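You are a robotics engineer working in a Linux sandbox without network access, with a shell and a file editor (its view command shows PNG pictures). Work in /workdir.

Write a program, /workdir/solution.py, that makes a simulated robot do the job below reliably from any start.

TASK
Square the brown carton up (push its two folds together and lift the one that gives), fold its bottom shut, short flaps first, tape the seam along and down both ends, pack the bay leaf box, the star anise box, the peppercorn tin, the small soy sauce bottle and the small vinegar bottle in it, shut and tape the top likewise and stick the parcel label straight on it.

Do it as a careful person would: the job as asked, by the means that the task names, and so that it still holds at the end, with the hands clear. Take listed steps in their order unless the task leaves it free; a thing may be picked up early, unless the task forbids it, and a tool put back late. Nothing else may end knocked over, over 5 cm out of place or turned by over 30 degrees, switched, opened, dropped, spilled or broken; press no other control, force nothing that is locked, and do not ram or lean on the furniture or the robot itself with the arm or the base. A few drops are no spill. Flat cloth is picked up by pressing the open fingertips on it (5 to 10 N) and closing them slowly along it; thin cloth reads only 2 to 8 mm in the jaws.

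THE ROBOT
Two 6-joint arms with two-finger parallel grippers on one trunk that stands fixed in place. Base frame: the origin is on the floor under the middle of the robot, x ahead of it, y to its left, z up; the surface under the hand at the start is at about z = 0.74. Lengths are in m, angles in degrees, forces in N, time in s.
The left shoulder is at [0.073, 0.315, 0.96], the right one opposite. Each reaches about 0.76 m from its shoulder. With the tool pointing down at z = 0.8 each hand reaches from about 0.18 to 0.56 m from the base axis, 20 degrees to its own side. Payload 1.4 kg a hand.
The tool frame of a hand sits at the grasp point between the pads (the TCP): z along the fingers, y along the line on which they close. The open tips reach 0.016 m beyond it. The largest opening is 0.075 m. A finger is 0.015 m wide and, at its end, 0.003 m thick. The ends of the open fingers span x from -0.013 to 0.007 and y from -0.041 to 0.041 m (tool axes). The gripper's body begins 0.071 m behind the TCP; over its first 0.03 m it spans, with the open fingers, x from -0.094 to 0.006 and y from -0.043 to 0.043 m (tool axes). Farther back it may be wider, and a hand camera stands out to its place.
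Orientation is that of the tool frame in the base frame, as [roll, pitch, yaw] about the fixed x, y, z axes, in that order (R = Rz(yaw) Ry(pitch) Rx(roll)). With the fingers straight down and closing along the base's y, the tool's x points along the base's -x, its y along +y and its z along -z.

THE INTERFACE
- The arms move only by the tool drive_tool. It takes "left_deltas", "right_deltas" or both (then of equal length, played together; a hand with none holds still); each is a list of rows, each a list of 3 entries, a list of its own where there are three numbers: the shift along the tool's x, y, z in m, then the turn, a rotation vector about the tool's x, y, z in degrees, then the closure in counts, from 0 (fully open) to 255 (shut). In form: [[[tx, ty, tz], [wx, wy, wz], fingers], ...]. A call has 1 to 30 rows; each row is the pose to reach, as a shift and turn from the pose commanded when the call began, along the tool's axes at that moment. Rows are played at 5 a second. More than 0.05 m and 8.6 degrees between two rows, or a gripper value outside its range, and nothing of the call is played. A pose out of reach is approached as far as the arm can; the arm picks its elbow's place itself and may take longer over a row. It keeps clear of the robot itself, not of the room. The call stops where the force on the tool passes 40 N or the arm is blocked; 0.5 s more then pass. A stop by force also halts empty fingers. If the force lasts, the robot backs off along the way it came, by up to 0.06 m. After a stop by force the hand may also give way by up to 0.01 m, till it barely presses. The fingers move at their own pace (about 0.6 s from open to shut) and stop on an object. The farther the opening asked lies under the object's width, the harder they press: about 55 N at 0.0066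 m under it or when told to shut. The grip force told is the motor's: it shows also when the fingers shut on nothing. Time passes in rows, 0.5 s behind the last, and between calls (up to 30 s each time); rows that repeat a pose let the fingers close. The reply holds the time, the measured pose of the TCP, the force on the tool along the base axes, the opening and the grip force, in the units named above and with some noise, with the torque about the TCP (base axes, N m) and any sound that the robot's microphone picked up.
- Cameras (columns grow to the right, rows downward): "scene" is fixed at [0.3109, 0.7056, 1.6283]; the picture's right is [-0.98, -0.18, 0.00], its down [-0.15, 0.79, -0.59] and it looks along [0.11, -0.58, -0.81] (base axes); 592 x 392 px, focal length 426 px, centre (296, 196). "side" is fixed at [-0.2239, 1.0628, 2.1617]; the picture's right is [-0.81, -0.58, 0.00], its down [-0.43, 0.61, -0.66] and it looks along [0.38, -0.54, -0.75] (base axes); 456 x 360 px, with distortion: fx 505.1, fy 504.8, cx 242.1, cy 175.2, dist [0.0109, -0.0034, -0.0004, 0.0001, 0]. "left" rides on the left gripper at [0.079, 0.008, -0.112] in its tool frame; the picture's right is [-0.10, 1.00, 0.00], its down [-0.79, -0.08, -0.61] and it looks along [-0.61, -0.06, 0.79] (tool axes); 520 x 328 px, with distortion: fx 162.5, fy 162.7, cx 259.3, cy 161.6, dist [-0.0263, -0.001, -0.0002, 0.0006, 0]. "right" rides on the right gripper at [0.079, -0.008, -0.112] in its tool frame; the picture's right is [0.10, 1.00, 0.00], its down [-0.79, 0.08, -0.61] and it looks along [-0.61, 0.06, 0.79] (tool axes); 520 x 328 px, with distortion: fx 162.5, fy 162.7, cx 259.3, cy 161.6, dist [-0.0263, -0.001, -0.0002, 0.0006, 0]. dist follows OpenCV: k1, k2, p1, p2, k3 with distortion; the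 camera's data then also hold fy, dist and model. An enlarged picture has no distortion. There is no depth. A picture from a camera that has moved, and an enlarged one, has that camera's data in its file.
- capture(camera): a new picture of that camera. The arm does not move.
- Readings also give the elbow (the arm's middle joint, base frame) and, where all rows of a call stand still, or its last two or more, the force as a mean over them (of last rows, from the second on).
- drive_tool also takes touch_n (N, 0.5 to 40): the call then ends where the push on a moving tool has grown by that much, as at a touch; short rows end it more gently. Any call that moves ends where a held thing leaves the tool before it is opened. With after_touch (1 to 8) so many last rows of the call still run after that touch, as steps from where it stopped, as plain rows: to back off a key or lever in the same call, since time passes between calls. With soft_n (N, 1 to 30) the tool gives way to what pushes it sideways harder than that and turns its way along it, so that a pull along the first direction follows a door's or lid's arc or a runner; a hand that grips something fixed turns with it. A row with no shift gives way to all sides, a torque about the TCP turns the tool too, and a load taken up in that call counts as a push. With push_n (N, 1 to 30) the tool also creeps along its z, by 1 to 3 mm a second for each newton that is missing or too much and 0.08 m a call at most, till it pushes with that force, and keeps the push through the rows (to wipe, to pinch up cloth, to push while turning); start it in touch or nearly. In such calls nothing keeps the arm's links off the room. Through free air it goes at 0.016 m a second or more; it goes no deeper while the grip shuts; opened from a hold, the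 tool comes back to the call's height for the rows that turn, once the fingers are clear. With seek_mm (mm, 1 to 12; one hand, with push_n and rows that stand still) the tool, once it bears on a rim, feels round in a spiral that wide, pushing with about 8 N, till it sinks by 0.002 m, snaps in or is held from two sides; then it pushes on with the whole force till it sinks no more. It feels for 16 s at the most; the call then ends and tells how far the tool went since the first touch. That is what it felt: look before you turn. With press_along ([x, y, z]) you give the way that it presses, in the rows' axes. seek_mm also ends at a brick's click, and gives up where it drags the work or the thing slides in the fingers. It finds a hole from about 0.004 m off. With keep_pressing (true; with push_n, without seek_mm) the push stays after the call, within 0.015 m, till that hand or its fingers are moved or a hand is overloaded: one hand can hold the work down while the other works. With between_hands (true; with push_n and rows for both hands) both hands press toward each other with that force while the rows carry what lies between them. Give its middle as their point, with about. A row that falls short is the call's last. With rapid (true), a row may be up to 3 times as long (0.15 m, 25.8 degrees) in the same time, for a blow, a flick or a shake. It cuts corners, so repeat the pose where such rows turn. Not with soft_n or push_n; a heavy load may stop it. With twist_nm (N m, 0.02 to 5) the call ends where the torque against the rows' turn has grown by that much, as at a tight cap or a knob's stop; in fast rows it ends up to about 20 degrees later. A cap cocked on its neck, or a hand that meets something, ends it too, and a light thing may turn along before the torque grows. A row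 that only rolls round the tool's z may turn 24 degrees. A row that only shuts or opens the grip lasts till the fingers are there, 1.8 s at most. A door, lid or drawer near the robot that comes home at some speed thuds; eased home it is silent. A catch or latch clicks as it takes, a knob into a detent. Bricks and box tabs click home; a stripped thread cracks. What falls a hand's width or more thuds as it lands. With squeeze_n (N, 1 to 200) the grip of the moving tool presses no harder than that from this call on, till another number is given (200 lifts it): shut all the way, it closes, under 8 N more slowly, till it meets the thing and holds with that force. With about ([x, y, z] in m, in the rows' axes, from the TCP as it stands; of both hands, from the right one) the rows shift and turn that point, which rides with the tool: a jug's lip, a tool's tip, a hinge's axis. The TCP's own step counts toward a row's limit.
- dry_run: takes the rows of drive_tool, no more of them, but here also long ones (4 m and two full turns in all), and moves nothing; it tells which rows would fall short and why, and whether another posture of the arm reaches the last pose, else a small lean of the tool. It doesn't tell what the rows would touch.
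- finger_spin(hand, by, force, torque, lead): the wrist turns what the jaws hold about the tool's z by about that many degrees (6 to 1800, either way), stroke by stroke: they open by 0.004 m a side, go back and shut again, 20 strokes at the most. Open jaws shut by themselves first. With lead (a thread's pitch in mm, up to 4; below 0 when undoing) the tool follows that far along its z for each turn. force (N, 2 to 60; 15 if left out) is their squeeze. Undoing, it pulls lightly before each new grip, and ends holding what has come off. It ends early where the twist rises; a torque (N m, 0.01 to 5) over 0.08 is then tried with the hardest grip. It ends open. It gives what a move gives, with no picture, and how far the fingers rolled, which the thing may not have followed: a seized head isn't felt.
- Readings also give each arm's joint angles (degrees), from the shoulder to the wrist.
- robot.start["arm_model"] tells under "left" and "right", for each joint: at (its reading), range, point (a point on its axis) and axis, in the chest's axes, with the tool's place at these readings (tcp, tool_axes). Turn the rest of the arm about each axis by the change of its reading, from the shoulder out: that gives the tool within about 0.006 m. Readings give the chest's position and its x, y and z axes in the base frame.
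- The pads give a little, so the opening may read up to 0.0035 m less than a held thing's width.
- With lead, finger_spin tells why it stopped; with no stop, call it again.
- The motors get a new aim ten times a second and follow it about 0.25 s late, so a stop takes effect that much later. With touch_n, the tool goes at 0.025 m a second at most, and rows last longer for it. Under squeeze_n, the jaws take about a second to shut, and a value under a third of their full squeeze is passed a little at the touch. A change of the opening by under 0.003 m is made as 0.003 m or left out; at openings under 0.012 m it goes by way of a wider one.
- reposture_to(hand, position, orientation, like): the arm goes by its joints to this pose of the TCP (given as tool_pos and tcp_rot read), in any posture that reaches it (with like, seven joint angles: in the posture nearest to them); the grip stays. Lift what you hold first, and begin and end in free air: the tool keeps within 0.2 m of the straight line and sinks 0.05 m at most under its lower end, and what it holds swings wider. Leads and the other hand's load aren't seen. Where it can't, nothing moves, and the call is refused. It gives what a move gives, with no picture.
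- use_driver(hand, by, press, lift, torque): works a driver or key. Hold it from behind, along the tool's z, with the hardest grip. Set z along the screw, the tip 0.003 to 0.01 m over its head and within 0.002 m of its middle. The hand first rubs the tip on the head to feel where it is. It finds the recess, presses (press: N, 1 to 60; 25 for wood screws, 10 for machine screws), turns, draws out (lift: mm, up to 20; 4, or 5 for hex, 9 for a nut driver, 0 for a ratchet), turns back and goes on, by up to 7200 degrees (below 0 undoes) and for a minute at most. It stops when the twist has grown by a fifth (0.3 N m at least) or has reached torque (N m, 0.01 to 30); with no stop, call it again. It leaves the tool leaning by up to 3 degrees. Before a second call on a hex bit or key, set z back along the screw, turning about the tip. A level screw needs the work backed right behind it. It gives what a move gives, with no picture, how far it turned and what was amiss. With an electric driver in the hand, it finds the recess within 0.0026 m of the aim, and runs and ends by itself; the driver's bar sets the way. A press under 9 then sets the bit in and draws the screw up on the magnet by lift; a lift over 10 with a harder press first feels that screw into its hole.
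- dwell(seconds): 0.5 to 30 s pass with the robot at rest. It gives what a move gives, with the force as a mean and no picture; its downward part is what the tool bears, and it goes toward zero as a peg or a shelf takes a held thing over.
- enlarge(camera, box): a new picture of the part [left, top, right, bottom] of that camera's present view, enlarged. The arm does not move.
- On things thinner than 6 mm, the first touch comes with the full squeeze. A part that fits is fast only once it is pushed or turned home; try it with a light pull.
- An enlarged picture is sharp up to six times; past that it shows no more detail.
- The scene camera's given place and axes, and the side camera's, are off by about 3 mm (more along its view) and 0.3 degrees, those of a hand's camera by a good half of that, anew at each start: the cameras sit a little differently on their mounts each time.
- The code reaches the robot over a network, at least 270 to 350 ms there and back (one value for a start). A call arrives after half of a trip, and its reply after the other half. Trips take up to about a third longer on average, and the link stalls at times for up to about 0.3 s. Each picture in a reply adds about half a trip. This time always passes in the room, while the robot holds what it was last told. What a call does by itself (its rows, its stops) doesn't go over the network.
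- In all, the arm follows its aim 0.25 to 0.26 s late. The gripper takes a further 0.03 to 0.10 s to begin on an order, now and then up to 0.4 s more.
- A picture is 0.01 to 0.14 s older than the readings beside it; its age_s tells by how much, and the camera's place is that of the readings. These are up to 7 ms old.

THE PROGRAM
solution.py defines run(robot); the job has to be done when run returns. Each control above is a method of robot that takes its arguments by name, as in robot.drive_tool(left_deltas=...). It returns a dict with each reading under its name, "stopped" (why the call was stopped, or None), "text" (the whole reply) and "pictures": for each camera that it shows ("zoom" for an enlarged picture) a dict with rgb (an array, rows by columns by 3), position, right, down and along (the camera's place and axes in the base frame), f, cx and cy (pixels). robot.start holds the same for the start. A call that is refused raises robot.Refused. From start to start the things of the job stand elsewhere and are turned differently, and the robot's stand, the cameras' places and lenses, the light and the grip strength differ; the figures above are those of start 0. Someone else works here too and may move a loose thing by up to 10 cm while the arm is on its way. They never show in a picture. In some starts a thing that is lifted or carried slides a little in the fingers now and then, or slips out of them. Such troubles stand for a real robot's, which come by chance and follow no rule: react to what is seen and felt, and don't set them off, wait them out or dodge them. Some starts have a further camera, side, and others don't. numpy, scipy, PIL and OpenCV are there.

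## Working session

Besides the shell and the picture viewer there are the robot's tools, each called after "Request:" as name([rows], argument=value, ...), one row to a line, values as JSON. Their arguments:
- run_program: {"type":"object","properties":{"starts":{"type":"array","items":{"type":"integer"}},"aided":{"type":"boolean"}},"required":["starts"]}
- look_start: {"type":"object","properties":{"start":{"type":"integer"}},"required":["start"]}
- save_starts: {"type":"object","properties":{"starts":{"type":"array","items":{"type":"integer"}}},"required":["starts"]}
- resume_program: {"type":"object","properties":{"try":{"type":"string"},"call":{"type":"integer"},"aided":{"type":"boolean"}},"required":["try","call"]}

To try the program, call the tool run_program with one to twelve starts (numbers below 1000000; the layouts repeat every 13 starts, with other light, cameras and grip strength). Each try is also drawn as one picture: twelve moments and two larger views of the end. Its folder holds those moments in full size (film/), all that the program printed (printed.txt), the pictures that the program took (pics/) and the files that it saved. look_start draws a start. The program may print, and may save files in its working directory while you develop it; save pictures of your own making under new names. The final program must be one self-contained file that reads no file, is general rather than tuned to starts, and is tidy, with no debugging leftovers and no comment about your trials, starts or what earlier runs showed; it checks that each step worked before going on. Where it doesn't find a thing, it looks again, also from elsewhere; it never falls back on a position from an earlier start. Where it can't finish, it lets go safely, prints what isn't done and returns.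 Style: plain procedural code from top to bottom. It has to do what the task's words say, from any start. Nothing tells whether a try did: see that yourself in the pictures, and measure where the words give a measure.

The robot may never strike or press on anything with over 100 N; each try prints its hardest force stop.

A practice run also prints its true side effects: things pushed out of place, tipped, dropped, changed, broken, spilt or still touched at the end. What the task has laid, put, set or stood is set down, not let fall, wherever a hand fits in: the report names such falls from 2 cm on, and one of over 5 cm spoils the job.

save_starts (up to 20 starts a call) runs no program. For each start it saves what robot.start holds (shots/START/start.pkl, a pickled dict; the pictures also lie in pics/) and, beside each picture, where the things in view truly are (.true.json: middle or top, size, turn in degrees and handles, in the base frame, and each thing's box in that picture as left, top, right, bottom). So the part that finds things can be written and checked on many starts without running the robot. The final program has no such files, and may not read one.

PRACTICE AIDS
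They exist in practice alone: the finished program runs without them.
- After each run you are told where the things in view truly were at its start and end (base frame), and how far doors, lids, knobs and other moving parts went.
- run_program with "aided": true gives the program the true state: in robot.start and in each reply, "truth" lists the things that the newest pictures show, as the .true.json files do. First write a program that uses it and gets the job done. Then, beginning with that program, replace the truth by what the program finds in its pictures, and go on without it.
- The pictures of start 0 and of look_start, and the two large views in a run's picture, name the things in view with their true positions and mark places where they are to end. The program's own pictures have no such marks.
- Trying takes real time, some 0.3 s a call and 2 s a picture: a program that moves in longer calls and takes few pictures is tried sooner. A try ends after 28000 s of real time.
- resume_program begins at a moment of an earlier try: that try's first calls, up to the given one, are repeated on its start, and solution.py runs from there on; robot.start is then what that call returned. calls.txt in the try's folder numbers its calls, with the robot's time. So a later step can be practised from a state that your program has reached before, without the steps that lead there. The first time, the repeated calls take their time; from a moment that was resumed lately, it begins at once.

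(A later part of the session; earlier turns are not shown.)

Request:
run_program(starts=[4,2,47,63], aided=true)

```text
start 4: the program ran to its end; ended at 469 s after 247 calls; force stops 0; side effects: padala gun was pushed out of place; picture: runs/105_start4/film.png
truly, at the start (base frame, m): brown carton middle [0.389, 0.051, 0.742], turned -87.0 degrees; bay leaf box middle [0.619, 0.267, 0.76], turned 63.0 degrees; brown carton inside top [0.345, 0.049, 0.818], turned -87.0 degrees; star anise box middle [0.503, 0.326, 0.764], turned 63.0 degrees; peppercorn tin middle [0.505, 0.418, 0.772], turned 63.0 degrees; small soy sauce bottle middle [0.692, 0.324, 0.784], turned 63.0 degrees; small vinegar bottle middle [0.599, 0.372, 0.784], turned 63.0 degrees; parcel label middle [0.423, -0.459, 0.815], turned -91.0 degrees; brown carton back bottom flap middle [0.308, -0.103, 0.751], turned to 0.0 degrees (shut 90.0, open 0.0); brown carton front bottom flap middle [0.3, 0.047, 0.742], turned to 0.0 degrees (shut 90.0, open 0.0); brown carton left bottom flap middle [0.303, 0.082, 0.748], turned to 0.0 degrees (shut 90.0, open 0.0); brown carton back wall middle [0.396, -0.099, 0.751], turned to 178.0 degrees (shut 90.0, open 0.0); brown carton left wall middle [0.388, 0.086, 0.748], turned to 2.0 degrees (shut 90.0, open 0.0); brown carton back top flap middle [0.485, -0.095, 0.751], turned to 0.0 degrees (shut 90.0, open 0.0); brown carton front top flap middle [0.478, 0.055, 0.742], turned to 0.0 degrees (shut 90.0, open 0.0); brown carton left top flap middle [0.472, 0.09, 0.748], turned to 0.0 degrees (shut 90.0, open 0.0)
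truly, at the end (base frame, m): bay leaf box middle [0.619, 0.267, 0.76], turned 63.0 degrees; brown carton inside top [0.342, -0.017, 0.818], turned -85.0 degrees; star anise box middle [0.503, 0.326, 0.764], turned 63.0 degrees; peppercorn tin middle [0.421, 0.227, 0.764], turned 134.0 degrees; small soy sauce bottle middle [0.692, 0.324, 0.784], turned 63.0 degrees; small vinegar bottle middle [0.602, 0.373, 0.784], turned 63.0 degrees; parcel label middle [0.423, -0.459, 0.815], turned -91.0 degrees; red tape gun middle [0.417, -0.341, 0.769], turned 3.0 degrees; brown carton back bottom flap middle [0.31, -0.17, 0.751], turned to 0.0 degrees (shut 90.0, open 0.0); label feeder middle [0.449, -0.459, 0.777], turned -91.0 degrees; brown carton back wall middle [0.398, -0.162, 0.751], turned to 178.0 degrees (shut 90.0, open 0.0); brown carton back top flap middle [0.487, -0.155, 0.751], turned to 0.0 degrees (shut 90.0, open 0.0); goods tray middle [0.58, 0.334, 0.746], turned 63.0 degrees; brown carton left bottom flap middle [0.299, 0.015, 0.748], turned to 0.0 degrees (shut 90.0, open 0.0); brown carton left wall middle [0.384, 0.022, 0.748], turned to 2.0 degrees (shut 90.0, open 0.0); brown carton front bottom flap middle [0.298, -0.02, 0.742], turned to 0.0 degrees (shut 90.0, open 0.0)
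truly, parts that move: brown carton back bottom flap turns from 90 (shut) to 0 (open) degrees: 0 at the start, 0 to 0 on the way, 0 at the end; brown carton front bottom flap turns from 90 (shut) to 0 (open) degrees: 0 at the start, 0 to 0 on the way, 0 at the end; brown carton left bottom flap turns from 90 (shut) to 0 (open) degrees: 0 at the start, 0 to 0 on the way, 0 at the end; brown carton back wall turns from 90 (shut) to 0 (open) degrees: 178 at the start, 178 to 178 on the way, 178 at the end; brown carton left wall turns from 90 (shut) to 0 (open) degrees: 2 at the start, 2 to 2 on the way, 2 at the end; brown carton back top flap turns from 90 (shut) to 0 (open) degrees: 0 at the start, 0 to 0 on the way, 0 at the end; brown carton front top flap turns from 90 (shut) to 0 (open) degrees: 0 at the start, 0 to 0 on the way, 0 at the end; brown carton left top flap turns from 90 (shut) to 0 (open) degrees: 0 at the start, 0 to 0 on the way, 0 at the end

start 2: the program ran to its end; ended at 355 s after 157 calls; force stops 0; side effects: none; picture: runs/105_start2/film.png
truly, at the start (base frame, m): brown carton middle [0.51, 0.1, 0.742], turned -90.0 degrees; bay leaf box middle [0.653, 0.414, 0.76], turned 132.0 degrees; brown carton inside top [0.465, 0.1, 0.818], turned -90.0 degrees; star anise box middle [0.556, 0.327, 0.764], turned 132.0 degrees; peppercorn tin middle [0.472, 0.36, 0.772], turned 132.0 degrees; small soy sauce bottle middle [0.625, 0.503, 0.784], turned 132.0 degrees; small vinegar bottle middle [0.548, 0.433, 0.784], turned 132.0 degrees; parcel label middle [0.477, -0.403, 0.815], turned -99.0 degrees; brown carton back bottom flap middle [0.421, -0.05, 0.751], turned to 0.0 degrees (shut 90.0, open 0.0); brown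 carton front bottom flap middle [0.421, 0.1, 0.742], turned to 0.0 degrees (shut 90.0, open 0.0); brown carton left bottom flap middle [0.425, 0.135, 0.748], turned to 0.0 degrees (shut 90.0, open 0.0); brown carton back wall middle [0.51, -0.05, 0.751], turned to 178.0 degrees (shut 90.0, open 0.0); brown carton right wall middle [0.51, -0.085, 0.744], turned to 2.0 degrees (shut 90.0, open 0.0); brown carton left wall middle [0.51, 0.135, 0.748], turned to 2.0 degrees (shut 90.0, open 0.0); brown carton back top flap middle [0.599, -0.05, 0.751], turned to 0.0 degrees (shut 90.0, open 0.0); brown carton front top flap middle [0.599, 0.1, 0.742], turned to 0.0 degrees (shut 90.0, open 0.0)
truly, at the end (base frame, m): brown carton middle [0.51, 0.1, 0.742], turned -90.0 degrees; bay leaf box middle [0.653, 0.414, 0.76], turned 132.0 degrees; brown carton inside top [0.465, 0.1, 0.818], turned -90.0 degrees; star anise box middle [0.557, 0.327, 0.764], turned 132.0 degrees; peppercorn tin middle [0.435, 0.465, 0.764], turned -98.0 degrees; small soy sauce bottle middle [0.634, 0.493, 0.784], turned 129.0 degrees; small vinegar bottle middle [0.546, 0.433, 0.784], turned 133.0 degrees; parcel label middle [0.477, -0.403, 0.815], turned -99.0 degrees; label feeder middle [0.502, -0.407, 0.777], turned -99.0 degrees; brown carton left bottom flap middle [0.425, 0.135, 0.748], turned to 0.0 degrees (shut 90.0, open 0.0); brown carton front bottom flap middle [0.421, 0.1, 0.742], turned to 0.0 degrees (shut 90.0, open 0.0); red tape gun middle [0.537, -0.257, 0.769], turned -3.0 degrees; brown carton right bottom flap middle [0.425, -0.085, 0.744], turned to -0.0 degrees (shut 90.0, open 0.0); brown carton left wall middle [0.51, 0.135, 0.748], turned to 2.0 degrees (shut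 90.0, open 0.0); goods tray middle [0.576, 0.402, 0.746], turned 132.0 degrees; brown carton back bottom flap middle [0.421, -0.05, 0.751], turned to 0.0 degrees (shut 90.0, open 0.0)
truly, parts that move: brown carton back bottom flap turns from 90 (shut) to 0 (open) degrees: 0 at the start, 0 to 0 on the way, 0 at the end; brown carton front bottom flap turns from 90 (shut) to 0 (open) degrees: 0 at the start, 0 to 0 on the way, 0 at the end; brown carton left bottom flap turns from 90 (shut) to 0 (open) degrees: 0 at the start, 0 to 0 on the way, 0 at the end; brown carton back wall turns from 90 (shut) to 0 (open) degrees: 178 at the start, 178 to 178 on the way, 178 at the end; brown carton right wall turns from 90 (shut) to 0 (open) degrees: 2 at the start, 2 to 2 on the way, 2 at the end; brown carton left wall turns from 90 (shut) to 0 (open) degrees: 2 at the start, 2 to 2 on the way, 2 at the end; brown carton back top flap turns from 90 (shut) to 0 (open) degrees: 0 at the start, 0 to 0 on the way, 0 at the end; brown carton front top flap turns from 90 (shut) to 0 (open) degrees: 0 at the start, 0 to 0 on the way, 0 at the end

start 47: the program ran to its end; ended at 482 s after 231 calls; force stops 0; side effects: padala pepper on the floor; picture: runs/105_start47/film.png
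truly, at the start (base frame, m): bay leaf box middle [0.483, 0.465, 0.76], turned 18.0 degrees; brown carton inside top [0.365, 0.2, 0.818], turned -90.0 degrees; star anise box middle [0.443, 0.589, 0.764], turned 18.0 degrees; peppercorn tin middle [0.509, 0.652, 0.772], turned 18.0 degrees; small soy sauce bottle middle [0.575, 0.452, 0.784], turned 18.0 degrees; small vinegar bottle middle [0.543, 0.553, 0.784], turned 18.0 degrees; parcel label middle [0.389, -0.308, 0.815], turned -101.0 degrees; brown carton back bottom flap middle [0.321, 0.05, 0.751], turned to 0.0 degrees (shut 90.0, open 0.0); brown carton back wall middle [0.41, 0.05, 0.751], turned to 178.0 degrees (shut 90.0, open 0.0); red tape gun middle [0.409, -0.12, 0.769], turned -7.0 degrees; brown carton front bottom flap middle [0.321, 0.2, 0.742], turned to 0.0 degrees (shut 90.0, open 0.0); brown carton back top flap middle [0.499, 0.05, 0.751], turned to 0.0 degrees (shut 90.0, open 0.0); brown carton left bottom flap middle [0.325, 0.235, 0.748], turned to 0.0 degrees (shut 90.0, open 0.0); brown carton left wall middle [0.41, 0.235, 0.748], turned to 2.0 degrees (shut 90.0, open 0.0); brown carton front top flap middle [0.499, 0.2, 0.742], turned to 0.0 degrees (shut 90.0, open 0.0); brown carton left top flap middle [0.495, 0.235, 0.748], turned to 0.0 degrees (shut 90.0, open 0.0)
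truly, at the end (base frame, m): brown carton middle [0.403, 0.147, 0.742], turned -86.0 degrees; bay leaf box middle [0.483, 0.465, 0.76], turned 18.0 degrees; brown carton inside top [0.359, 0.144, 0.818], turned -86.0 degrees; star anise box middle [0.443, 0.589, 0.764], turned 18.0 degrees; peppercorn tin middle [0.417, 1.042, 0.025], turned -143.0 degrees; small soy sauce bottle middle [0.41, 0.343, 0.781], turned -37.0 degrees; small vinegar bottle middle [0.341, 0.415, 0.762], turned -150.0 degrees; parcel label middle [0.389, -0.308, 0.815], turned -101.0 degrees; label feeder middle [0.414, -0.313, 0.777], turned -101.0 degrees; brown carton left bottom flap middle [0.316, 0.177, 0.748], turned to 0.4 degrees (shut 90.0, open 0.0); brown carton left wall middle [0.401, 0.182, 0.748], turned to 2.0 degrees (shut 90.0, open 0.0); brown carton front bottom flap middle [0.315, 0.142, 0.742], turned to 0.0 degrees (shut 90.0, open 0.0); red tape gun middle [0.421, -0.166, 0.769], turned -16.0 degrees; brown carton left top flap middle [0.486, 0.188, 0.748], turned to 0.0 degrees (shut 90.0, open 0.0); brown carton front top flap middle [0.492, 0.153, 0.742], turned to 0.0 degrees (shut 90.0, open 0.0); goods tray middle [0.503, 0.54, 0.746], turned 18.0 degrees
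truly, parts that move: brown carton back bottom flap turns from 90 (shut) to 0 (open) degrees: 0 at the start, 0 to 0 on the way, 0 at the end; brown carton back wall turns from 90 (shut) to 0 (open) degrees: 178 at the start, 178 to 178 on the way, 178 at the end; brown carton front bottom flap turns from 90 (shut) to 0 (open) degrees: 0 at the start, 0 to 0 on the way, 0 at the end; brown carton back top flap turns from 90 (shut) to 0 (open) degrees: 0 at the start, 0 to 0 on the way, 0 at the end; brown carton left bottom flap turns from 90 (shut) to 0 (open) degrees: 0 at the start, 0 to 0.4 on the way, 0.4 at the end; brown carton left wall turns from 90 (shut) to 0 (open) degrees: 2 at the start, 2 to 2 on the way, 2 at the end; brown carton front top flap turns from 90 (shut) to 0 (open) degrees: 0 at the start, 0 to 0 on the way, 0 at the end; brown carton left top flap turns from 90 (shut) to 0 (open) degrees: 0 at the start, 0 to 0 on the way, 0 at the end

start 63: the program crashed; ended at 252 s after 124 calls; force stops 0; side effects: padala gun was pushed out of place; picture: runs/105_start63/film.png
truly, at the start (base frame, m): brown carton middle [0.46, 0.15, 0.742], turned -90.0 degrees; bay leaf box middle [0.403, 0.52, 0.76], turned -93.0 degrees; brown carton inside top [0.415, 0.15, 0.818], turned -90.0 degrees; star anise box middle [0.533, 0.513, 0.764], turned -93.0 degrees; peppercorn tin middle [0.568, 0.429, 0.772], turned -93.0 degrees; small soy sauce bottle middle [0.358, 0.439, 0.784], turned -93.0 degrees; small vinegar bottle middle [0.463, 0.433, 0.784], turned -93.0 degrees; parcel label middle [0.484, -0.368, 0.815], turned -76.0 degrees; brown carton back bottom flap middle [0.371, 0.0, 0.751], turned to 0.0 degrees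 (shut 90.0, open 0.0); brown carton front bottom flap middle [0.371, 0.15, 0.742], turned to 0.0 degrees (shut 90.0, open 0.0); brown carton back wall middle [0.46, 0.0, 0.751], turned to 178.0 degrees (shut 90.0, open 0.0); brown carton left bottom flap middle [0.375, 0.185, 0.748], turned to 0.0 degrees (shut 90.0, open 0.0); goods tray middle [0.466, 0.475, 0.746], turned -93.0 degrees; brown carton left wall middle [0.46, 0.185, 0.748], turned to 2.0 degrees (shut 90.0, open 0.0); red tape gun middle [0.452, -0.18, 0.769], turned -1.0 degrees; brown carton back top flap middle [0.549, 0.0, 0.751], turned to 0.0 degrees (shut 90.0, open 0.0)
truly, at the end (base frame, m): brown carton middle [0.461, 0.081, 0.742], turned -93.0 degrees; bay leaf box middle [0.403, 0.52, 0.76], turned -93.0 degrees; brown carton inside top [0.417, 0.083, 0.818], turned -93.0 degrees; star anise box middle [0.533, 0.513, 0.764], turned -93.0 degrees; peppercorn tin middle [0.568, 0.429, 0.772], turned -93.0 degrees; small soy sauce bottle middle [0.358, 0.439, 0.784], turned -93.0 degrees; small vinegar bottle middle [0.463, 0.433, 0.784], turned -93.0 degrees; parcel label middle [0.484, -0.368, 0.815], turned -77.0 degrees; brown carton right wall middle [0.452, -0.104, 0.744], turned to 2.0 degrees (shut 90.0, open 0.0); brown carton back wall middle [0.454, -0.069, 0.751], turned to 178.0 degrees (shut 90.0, open 0.0); red tape gun middle [0.445, -0.246, 0.769], turned 4.0 degrees; brown carton right bottom flap middle [0.367, -0.1, 0.744], turned to 0.0 degrees (shut 90.0, open 0.0); brown carton back bottom flap middle [0.365, -0.064, 0.751], turned to 0.0 degrees (shut 90.0, open 0.0); brown carton back top flap middle [0.543, -0.073, 0.751], turned to 0.0 degrees (shut 90.0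, open 0.0); label feeder middle [0.509, -0.362, 0.777], turned -77.0 degrees; brown carton front bottom flap middle [0.372, 0.085, 0.742], turned to 0.0 degrees (shut 90.0, open 0.0)
truly, parts that move: brown carton back bottom flap turns from 90 (shut) to 0 (open) degrees: 0 at the start, 0 to 0 on the way, 0 at the end; brown carton front bottom flap turns from 90 (shut) to 0 (open) degrees: 0 at the start, 0 to 0 on the way, 0 at the end; brown carton back wall turns from 90 (shut) to 0 (open) degrees: 178 at the start, 178 to 178 on the way, 178 at the end; brown carton left bottom flap turns from 90 (shut) to 0 (open) degrees: 0 at the start, 0 to 0 on the way, 0 at the end; brown carton left wall turns from 90 (shut) to 0 (open) degrees: 2 at the start, 2 to 2 on the way, 2 at the end; brown carton back top flap turns from 90 (shut) to 0 (open) degrees: 0 at the start, 0 to 0 on the way, 0 at the end; brown carton left top flap turns from 90 (shut) to 0 (open) degrees: 0 at the start, 0 to 0 on the way, 0 at the end; brown carton front top flap turns from 90 (shut) to 0 (open) degrees: 0 at the start, 0 to 0 on the way, 0 at the end
Traceback (most recent call last):
  File "solution.py", line 2737, in run
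    feel_table(); together({h: [moved(told(h), 0.06 * UP)] for h in HANDS}); rest(*HANDS)
    ~~~~~~~~~~^^
  File "solution.py", line 1464, in feel_table
    come_to_folds()
    ~~~~~~~~~~~~~^^
  File "solution.py", line 1459, in come_to_folds
    raise Trouble("the hands do not get to the carton's folds")
<run_path>.Trouble: the hands do not get to the carton's folds
```

```bash
cd /workdir; for n in 4 2 47; do echo "== $n"; sed -n '/=====/,$p' runs/105_start$n/log.txt | cut -c1-200; done
```

```text
== 4
===== peppercorn tin
take peppercorn tin score 1.0 tool [0.454 -0.542 -0.707]
seen peppercorn tin [0.491 0.429 0.772] 0 0.56 miss [-14 11] -63 [0.43 0.3 0.3 0.29 0.26]
took 0.0486 [1 0 0]
put [3 2 6] 0.0486
laid [339 275 765] [-0.707 -0.707 0. ]
take peppercorn tin score 0.98 tool [0.438 0.522 -0.731]
seen peppercorn tin [0.493 0.334 0.765] -111 0.3 miss [134 60] -69 [0.29 0.29 0.26 0.25]
seen peppercorn tin [0.492 0.333 0.765] -111 0.31 miss [133 59] -69 [0.3 0.29 0.29 0.27]
seen peppercorn tin [0.346 0.289 0.765] -43 0.5 miss [-13 15] -1 [0.5 0.49 0.49 0.29]
take peppercorn tin score 0.92 tool [0.391 0.602 -0.696]
seen peppercorn tin [0.353 0.309 0.768] 0 0.36 miss [-6 35] 42 [0.29 0.17 0.16 0.14]
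seen peppercorn tin [0.354 0.309 0.768] 0 0.38 miss [-5 35] 42 [0.3 0.17 0.13 0.1 ]
seen peppercorn tin [0.345 0.285 0.765] -49 0.74 miss [-14 11] -7 [0.67 0.64 0.53 0.53]
took 0.049 [-2 0 -3]
staging room 1.0
put [-1 1 -1] 0.049
staging [399 225] [0. 0. 1.]
take peppercorn tin score 1.0 tool [0.233 -0.641 -0.731]
seen peppercorn tin [0.418 0.165 0.765] -164 0.71 miss [6 -52] 7 [0.71 0.71 0.7 0.56]
take peppercorn tin score 1.0 tool [0.198 -0.679 -0.707]
seen peppercorn tin [0.412 0.169 0.765] -171 0.76 miss [0 -48] -0 [0.68 0.62 0.5 0.46]
took 0.0437 [-2 0 -1]
staging room 1.0
put [-1 0 -3] 0.0437
staging [399 225] [0. 0. 1.]
take peppercorn tin score 1.0 tool [0.233 -0.641 -0.731]
seen peppercorn tin [0.408 0.238 0.765] -44 0.68 miss [-13 11] -178 [0.63 0.63 0.51 0.4 ]
take peppercorn tin score 1.0 tool [0.399 0.597 -0.696]
seen peppercorn tin [0.493 0.335 0.765] -117 0.29 miss [72 108] 109 [0.29 0.29 0.18 0.11]
seen peppercorn tin [0.414 0.241 0.765] 137 0.38 miss [-7 14] 3 [0.33 0.29 0.29 0.28]
seen peppercorn tin [0.181 0.143 0.768] 0 0.84 miss [-240 -84] -134 [0.6 0.55 0.37 0.36]
===== small vinegar bottle
take small vinegar bottle score 1.0 tool [0.542 -0.455 -0.707]
seen small vinegar bottle [0.582 0.386 0.784] 0 0.61 miss [-17 14] -63 [0.5 0.49 0.49 0.49 -0. ]
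took 0.0415 [-2 1 -2]
down 90 [0 -1 -9] 0.0415
down 40 [0 1 5] 0.0415
down 12 [-1 1 8] 0.0415
down 3 [2 4 16] 0.0415
put [1 5 18] 0.0415
FAILED the small vinegar bottle does not go down to its place ['Traceback (most recent call last):', ' stand_good(P); shot("laid", "left"); log(" laid", mm(P[:3, 3]), P[:3, 2]); rest("left")', ' File 
last: ['left_joint angles: [-14.5, 51.6, 0.0, 102.2, 38.8, 134.9, -68.5]', 'right_joint angles: [-5.5, -24.0, 0.0, 109.8, 69.6, 88.5, -5.5]', "left joints allow a turn about the tool's z of: [40.0, -1
anchored left [0.013 1.725]
down 90 [-6 0 -11] 0.0415
down 40 [2 2 10] 0.0415
put [-2 -1 -1] 0.0415
===== small soy sauce bottle
take small soy sauce bottle score 0.85 tool [0.664 0.242 -0.707]
seen small soy sauce bottle [0.668 0.322 0.784] 0 0.37 miss [-24 -2] -63 [0.23 0.23 0.01 0.01 0. ]
seen small soy sauce bottle [0.667 0.322 0.784] 0 0.38 miss [-25 -2] -63 [0.24 0.23 0.22 0.01 0. ]
seen small soy sauce bottle [0.439 0.234 0.784] 0 0.17 miss [-253 -90] -63 [0.15 0.15 0.15 0.15 0. ]
FAILED the small soy sauce bottle is not to be seen ['Traceback (most recent call last):', ' while not take_good(name, grips, [0]): pass', ' File "solution.py", line 2239, in take_good', ' ~~~~~~~~~~^
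last: ['left_joint angles: [-21.4, 44.1, 0.0, 56.9, 58.7, 87.6, 90.5]', 'right_joint angles: [-5.5, -24.0, 0.0, 109.9, 69.5, 88.4, -5.5]', "left joints allow a turn about the tool's z of: [50.0, -20.0
== 2
===== peppercorn tin
take peppercorn tin score 1.0 tool [0.455 -0.542 -0.707]
seen peppercorn tin [0.464 0.363 0.772] 0 0.75 miss [-8 3] -132 [0.6 0.6 0.6 0.59 0.24]
took 0.0487 [0 -1 -1]
put [1 0 6] 0.0487
laid [437 525 765] [-0.866 0.5 0. ]
take peppercorn tin score 1.0 tool [0.522 -0.438 -0.731]
seen peppercorn tin [0.436 0.527 0.768] 0 0.49 miss [-6 9] 113 [0.41 0.39 0.32 0.28]
take peppercorn tin score 1.0 tool [0.591 -0.341 -0.731]
seen peppercorn tin [0.292 0.417 0.768] 0 0.68 miss [-150 -101] 113 [0.61 0.61 0.61 0.43]
take peppercorn tin score 0.89 tool [0.522 -0.438 -0.731]
seen peppercorn tin [0.226 0.37 0.765] -68 0.75 miss [-216 -148] 45 [0.73 0.51 0.49 0.1 ]
take peppercorn tin score 0.14 tool [-0.335 0.156 -0.929]
seen peppercorn tin [0.275 0.374 0.765] -115 0.56 miss [-167 -144] -2 [0.45 0.44 0.43 0.37]
take peppercorn tin score 0.5 tool [0.456 -0.652 -0.606]
seen peppercorn tin [0.284 0.225 0.765] 30 0.68 miss [-158 -293] 143 [0.21 0.02 -0.03 -0.11]
take peppercorn tin score 0.68 tool [-0.209 0.622 -0.754]
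seen peppercorn tin [0.279 0.228 0.768] 0 0.95 miss [-163 -290] 113 [0.8 0.8 0.78 0.76]
===== small vinegar bottle
take small vinegar bottle score 1.0 tool [0.454 -0.542 -0.707]
seen small vinegar bottle [0.543 0.432 0.784] 0 0.81 miss [-5 -1] -132 [0.68 0.67 0.67 0.65 0.64]
took 0.0419 [-1 0 -2]
down 40 [5 5 10] 0.0419
down 12 [12 7 27] 0.0419
down 3 [12 16 14] 0.0418
put [10 14 17] 0.0418
FAILED the small vinegar bottle does not go down to its place ['Traceback (most recent call last):', ' stand_good(P); shot("laid", "left"); log(" laid", mm(P[:3, 3]), P[:3, 2]); rest("left")', ' File 
last: ['left_joint angles: [-50.9, 48.4, 0.0, 111.6, -2.3, 44.2, 103.8]', 'right_joint angles: [-8.6, -23.7, 0.0, 117.4, 63.3, 86.2, -7.7]', "left joints allow a turn about the tool's z of: [230.0, -1
put [-1 -1 -3] 0.0418
===== small soy sauce bottle
take small soy sauce bottle score 0.85 tool [0.663 -0.383 -0.643]
seen small soy sauce bottle [0.627 0.5 0.784] 0 0.79 miss [2 -3] -132 [0.69 0.69 0.68 0.68 0.57]
took 0.0418 [1 0 -3]
down 12 [7 -5 30] 0.0418
down 3 [8 -8 36] 0.0418
put [8 -6 38] 0.0418
FAILED the small soy sauce bottle does not go down to its place ['Traceback (most recent call last):', ' stand_good(P); shot("laid", "left"); log(" laid", mm(P[:3, 3]), P[:3, 2]); rest("left")', ' Fil
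last: ['left_joint angles: [-45.4, 63.7, 0.0, 72.4, 69.3, 48.6, 50.5]', 'right_joint angles: [-8.7, -23.7, 0.0, 117.3, 63.3, 86.2, -7.7]', "left joints allow a turn about the tool's z of: [170.0, -60.
put [-1 1 1] 0.0418
== 47
===== peppercorn tin
take peppercorn tin score 1.0 tool [0.766 -0. -0.643]
seen peppercorn tin [0.494 0.66 0.772] 0 0.72 miss [-15 8] -18 [0.59 0.59 0.59 0.59 0.58]
took 0.0488 [-1 -1 -3]
down 3 [0 -1 5] 0.0488
put [2 -2 7] 0.0488
laid [312 400 765] [-0.5 0.866 0. ]
take peppercorn tin score 0.94 tool [0.438 -0.522 -0.731]
seen peppercorn tin [0.197 0.252 0.765] -59 0.63 miss [-133 -139] 98 [0.59 0.44 0.3 0.29]
take peppercorn tin score -0.7 tool [-0.354 0.106 -0.929]
FAILED the peppercorn tin is out of reach ['Traceback (most recent call last):', ' if take_good(name, *any_grips(name)):', ' File "solution.py", line 2235, in take_good']
last: ['left_joint angles: [-31.1, 3.0, 0.0, 133.0, 32.8, 46.4, -74.5]', 'right_joint angles: [-8.3, -22.8, 0.0, 110.9, 67.7, 89.0, -7.4]', "left joints allow a turn about the tool's z of: [40.0, -210
===== small soy sauce bottle
take small soy sauce bottle score 1.0 tool [0.707 -0. -0.707]
seen small soy sauce bottle [0.551 0.46 0.784] 0 0.51 miss [-24 8] -18 [0.37 0.37 0. 0. -0. ]
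take small soy sauce bottle score 1.0 tool [0.707 -0. -0.707]
seen small soy sauce bottle [0.549 0.461 0.784] 0 0.5 miss [-26 9] -18 [0.39 0.39 0.38 0. 0. ]
took 0.0403 [0 0 -1]
down 90 [-3 -1 -8] 0.0403
down 40 [9 5 18] 0.0403
said 282.8 heard: thud
down 3 [2 2 11] 0.0403
put [2 3 12] 0.0403
laid [337 375 762] [0.259 -0.966 0. ]
take small soy sauce bottle score 0.9 tool [-0. 0.122 -0.993]
seen small soy sauce bottle [0.33 0.389 0.762] 11 0.64 miss [-18 9] -1 [0.43 0. 0. 0. ]
take small soy sauce bottle score 0.75 tool [-0.124 0.631 -0.766]
seen small soy sauce bottle [0.196 0.3 0.762] -39 0.4 miss [-152 -80] -51 [0.34 0.26 0.19 0.18]
seen small soy sauce bottle [0.329 0.388 0.762] 11 0.67 miss [-19 8] -1 [0.56 0.2 0.2 0.18]
took 0.0418 [2 -1 0]
staging room 0.89
down 90 [-4 2 -7] 0.0418
down 40 [3 2 9] 0.0418
put [-3 -1 -2] 0.0418
staging [397 350] [0. 0. 1.]
take small soy sauce bottle score 0.89 tool [-0. 0.122 -0.993]
seen small soy sauce bottle [0.396 0.355 0.78 ] 0 0.67 miss [-13 6] 37 [0. 0. 0. 0.]
took 0.0255 [-2 1 -2]
staging room 0.89
down 40 [0 -1 5] 0.0255
put [-1 -1 -2] 0.0255
OK 366.8
===== small vinegar bottle
take small vinegar bottle score 1.0 tool [0.696 0.123 -0.707]
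seen small vinegar bottle [0.523 0.559 0.784] 0 0.63 miss [-20 6] -18 [0.45 0.45 0.42 0.14 0.05]
took 0.0414 [-2 0 -2]
down 90 [-4 3 -7] 0.0414
down 40 [2 2 5] 0.0414
down 3 [3 -3 10] 0.0414
put [3 -2 12] 0.0414
laid [312 425 762] [-0.5 0.866 0. ]
take small vinegar bottle score 0.91 tool [-0.012 0.069 -0.998]
seen small vinegar bottle [0.323 0.422 0.762] -151 0.7 miss [-18 7] -1 [0.48 0.28 0.27 0.25]
take small vinegar bottle score 0.75 tool [0.312 -0.562 -0.766]
seen small vinegar bottle [0.201 0.519 0.762] 162 0.43 miss [-140 104] -48 [0.4 0.3 0.21 0.18]
take small vinegar bottle score 0.84 tool [-0.241 -0.192 -0.951]
seen small vinegar bottle [0.325 0.42 0.762] -150 0.71 miss [-16 5] -0 [0.53 0.22 0.2 0.2 ]
take small vinegar bottle score 0.75 tool [0.321 -0.557 -0.766]
seen small vinegar bottle [0.211 0.507 0.762] 161 0.44 miss [-130 92] -49 [0.41 0.4 0.23 0.16]
take small vinegar bottle score 0.35 tool [-0.088 -0.65 -0.754]
seen small vinegar bottle [0.184 0.576 0.762] 171 0.34 miss [-157 161] -39 [0.31 0.28 0.14 0.14]
seen small vinegar bottle [0.183 0.576 0.762] 170 0.34 miss [-158 161] -40 [0.3 0.29 0.29 0.15]
seen small vinegar bottle [0.176 0.564 0.762] -166 0.46 miss [-165 149] -16 [0.46 0.46 0.46 0.45]
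take small vinegar bottle score 0.64 tool [0.41 -0.56 -0.72]
seen small vinegar bottle [0.177 0.705 0.762] -118 0.37 miss [-164 290] 32 [0.21 0.15 -0.12 -0.13]
seen small vinegar bottle [0.176 0.705 0.762] -115 0.4 miss [-165 290] 35 [0.23 -0.03 -0.09 -0.09]
```

```bash
cd /workdir; grep -h -E "touched|NO SIDE" runs/105_start*/log.txt; ls runs/105_start4 runs/105_start2 | tr '\n' ' '
```

```text
NO SIDE
touched -0.012 -1 8
NO SIDE
touched -0.012 2 46
NO SIDE
touched -0.012 3 34
NO SIDE
runs/105_start2: calls.txt ck0.pkl film film.png log.txt m0.jpg pics printed.txt rec01.pkl rec02.pkl rec03.pkl rec04.pkl rec05.pkl rec06.pkl rec07.pkl rec08.pkl solution.py  runs/105_start4: calls.txt ck0.pkl film film.png log.txt m0.jpg pics printed.txt rec01.pkl rec02.pkl rec03.pkl rec04.pkl rec05.pkl rec06.pkl rec07.pkl rec08.pkl rec09.pkl rec10.pkl rec11.pkl rec12.pkl rec13.pkl rec14.pkl rec15.pkl rec16.pkl rec17.pkl rec18.pkl solution.py 
```

View /workdir/runs/105_start4/m0.jpg

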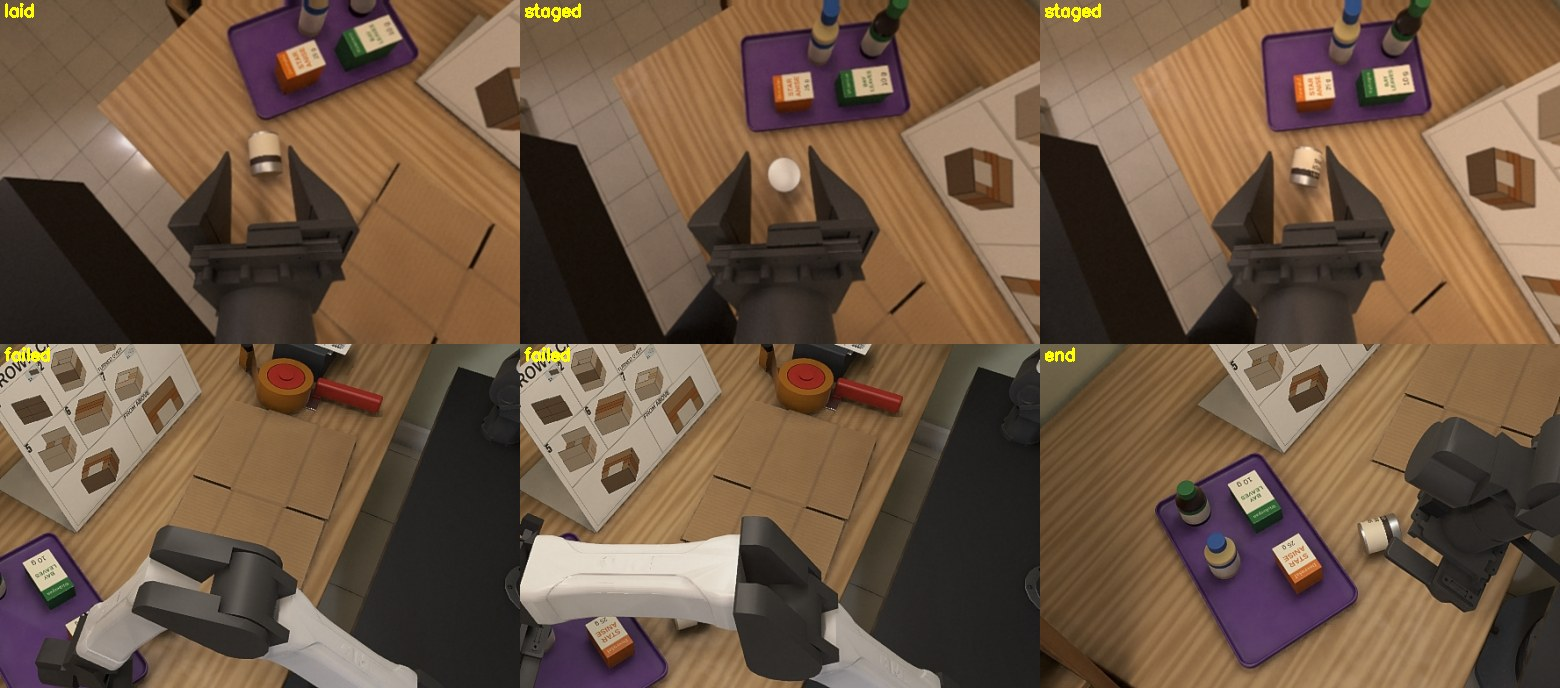

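View /workdir/runs/105_start2/m0.jpg

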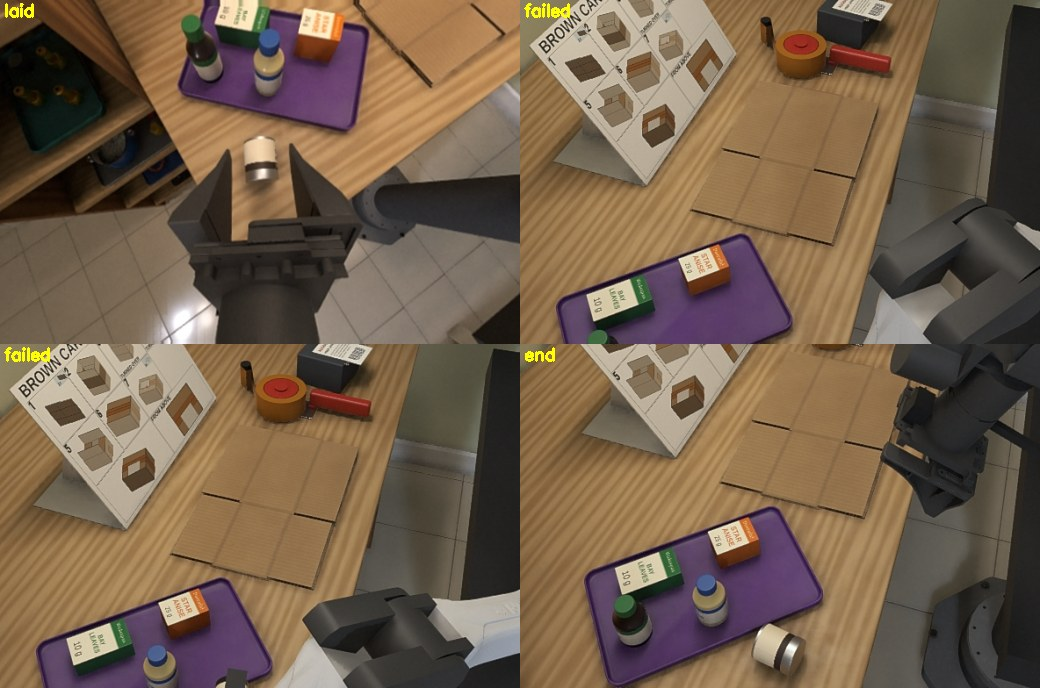

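```bash
cd /workdir; sed -n 1,110p new/d_see.py
```

```text
# ---------------------------------------------------------------- pictures

LENS = np.array([0.079, 0.0, -0.112])


def about(point, six):
    return pose(point) @ nudge(six) @ pose(-point)


def camera_pose(picture):
    """Where the camera truly was: its given pose, put right by what is known of the arm or the stand."""
    camera, given = picture["camera"], picture["given"]
    if camera not in HANDS:
        return S["stands"][camera] @ given
    return truly(camera, picture["read"]) @ ARM[camera]["mount"] @ inv(picture["read"]) @ given


def robot_balls():
    balls = []
    for hand in HANDS:
        T = here(hand)
        q, _, links = postures(ARM[hand], T[None])
        points = forward(ARM[hand], q[0])[1]
        balls += [carried(T, hand_balls(width(hand))), np.column_stack([links[0], LINK_RADII]), beads(points[0], points[1], 0.06), beads(points[1], points[2], 0.045)]
    return np.vstack(balls)


def develop(camera, given, read, balls):
    """A picture without distortion, with its camera's true pose and, for each pixel, how far one sees before the robot is in the way."""
    rgb, f, cx, cy = np.ascontiguousarray(given["rgb"]), given["f"], given["cx"], given["cy"]
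    valid = np.ones(rgb.shape[:2], np.uint8)
    if given.get("dist") is not None:
        lens = np.array([[f, 0, cx], [0, given["fy"], cy], [0, 0, 1]])
        cx, cy, size = cx + 20, cy + 10, (rgb.shape[1] + 40, rgb.shape[0] + 20)
        maps = cv2.initUndistortRectifyMap(lens, np.array(given["dist"], float), None, np.array([[f, 0, cx], [0, f, cy], [0, 0, 1]]), size, cv2.CV_32FC1)
        rgb, valid = cv2.remap(rgb, *maps, cv2.INTER_CUBIC, borderMode=cv2.BORDER_REPLICATE), cv2.remap(valid, *maps, cv2.INTER_NEAREST)
    axes = Rot.from_matrix(np.column_stack([given["right"], given["down"], given["along"]])).as_matrix()
    picture = dict(camera=camera, rgb=rgb, f=f, centre=np.array([cx, cy]), given=pose(given["position"], axes), read=read)
    picture["T"] = camera_pose(picture)
    h, w = valid.shape
    ways = rays(picture, np.stack(np.meshgrid(np.arange(0, w, 3) + 1, np.arange(0, h, 3) + 1), -1)).astype(np.float32)
    sight = np.full(ways.shape[:2], 9.0, np.float32)
    for ball in balls:
        to = (ball[:3] - picture["T"][:3, 3]).astype(np.float32)
        if to @ to > (ball[3] + 0.03) ** 2:
            along = ways @ to
            hit = (along > 0) & (to @ to - along ** 2 < (ball[3] + 0.004) ** 2)
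            sight[hit] = np.minimum(sight[hit], along[hit])
    sight = cv2.erode(sight, np.ones((3, 3), np.uint8)).repeat(3, 0).repeat(3, 1)[:h, :w]
    picture["sight"] = sight * cv2.erode(valid, np.ones((5, 5), np.uint8), borderValue=0)
    return picture


def look(camera, middle=None, radius=0.2):
    """A new picture; a fixed camera is enlarged on a place if one is given."""
    if middle is None or camera in HANDS:
        reply = S["robot"].capture(camera=camera)
        given = reply["pictures"][camera]
    else:
        whole = S["whole"][camera]
        uv, distance = project(whole, middle)
        size = np.array(whole["size"], float)
        half = size / 2 * min(2 * whole["f"] * radius / distance / size[1], 0.99)
        uv = np.clip(uv - whole["shift"], half, size - half)
        reply = S["robot"].enlarge(camera=camera, box=[round(v) for v in np.r_[uv - half, uv + half]])
        given = reply["pictures"]["zoom"]
    picture = develop(camera, given, read_pose(camera) if camera in HANDS else None, robot_balls())
    after_look(reply, picture)  #dbg
    return picture


def project(picture, points):
    """Pixels and distances of points."""
    d = (np.asarray(points) - picture["T"][:3, 3]) @ picture["T"][:3, :3]
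    return picture["centre"] + picture["f"] * d[..., :2] / np.maximum(d[..., 2:], 1e-3), np.linalg.norm(d, axis=-1)


def rays(picture, uv):
    xy = (np.asarray(uv) - picture["centre"]) / picture["f"]
    return unit(np.concatenate([xy, np.ones_like(xy[..., :1])], -1)) @ picture["T"][:3, :3].T


def on_level(picture, uv, z):
    way, eye = rays(picture, uv), picture["T"][:3, 3]
    return eye + way * (z - eye[2]) / np.minimum(way[..., 2:], -1e-3)


def sample(image, uv, how=cv2.INTER_LINEAR):
    """An image's values at pixels; zero outside it."""
    flat = np.clip(uv.reshape(-1, 2), -9, 9999).astype(np.float32)
    padded = np.concatenate([flat, np.zeros((-len(flat) % 256 or 256, 2), np.float32)]).reshape(-1, 256, 2)
    return cv2.remap(image, padded, None, how).reshape((-1,) + image.shape[2:])[:len(flat)].reshape(uv.shape[:-1] + image.shape[2:])


def in_sight(picture, points):
    uv, distance = project(picture, points)
    return sample(picture["sight"], uv, cv2.INTER_NEAREST) > distance + 0.01


# ---------------------------------------------------------------- measuring the arms

SURVEY = [(14, 20, 89, 62, 118, 101), (-23, 34, 94, 73, 54, 70), (-21, 22, 112, 14, 24, 41), (-23, 49, 73, 75, 22, 6),
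          (42, -28, 91, 67, 107, -12), (33, 5, 131, 11, 145, -26), (38, 8, 135, 15, 153, -77), (28, 13, 101, 56, 86, -89)]
VIEWS = [aim([0, 0, -1], X)] + [aim([a, b, -0.3], -UP) for a, b in ((1, 0), (0, 1), (0, -1), (-1, 0))]
ARM_DOUBT = [0.008] * 3 + [0.05] * 3 + [0.005] * 3 + [0.007, 0.02, 0.007] + [0.0025] * 3 + [0.004] * 3
STAND_DOUBT = [0.0035] * 3 + [0.005] * 3


def landmarks(picture):
    """Directions (in the camera's axes) and descriptions of the marks in a picture, found in views that are square to the room."""
```

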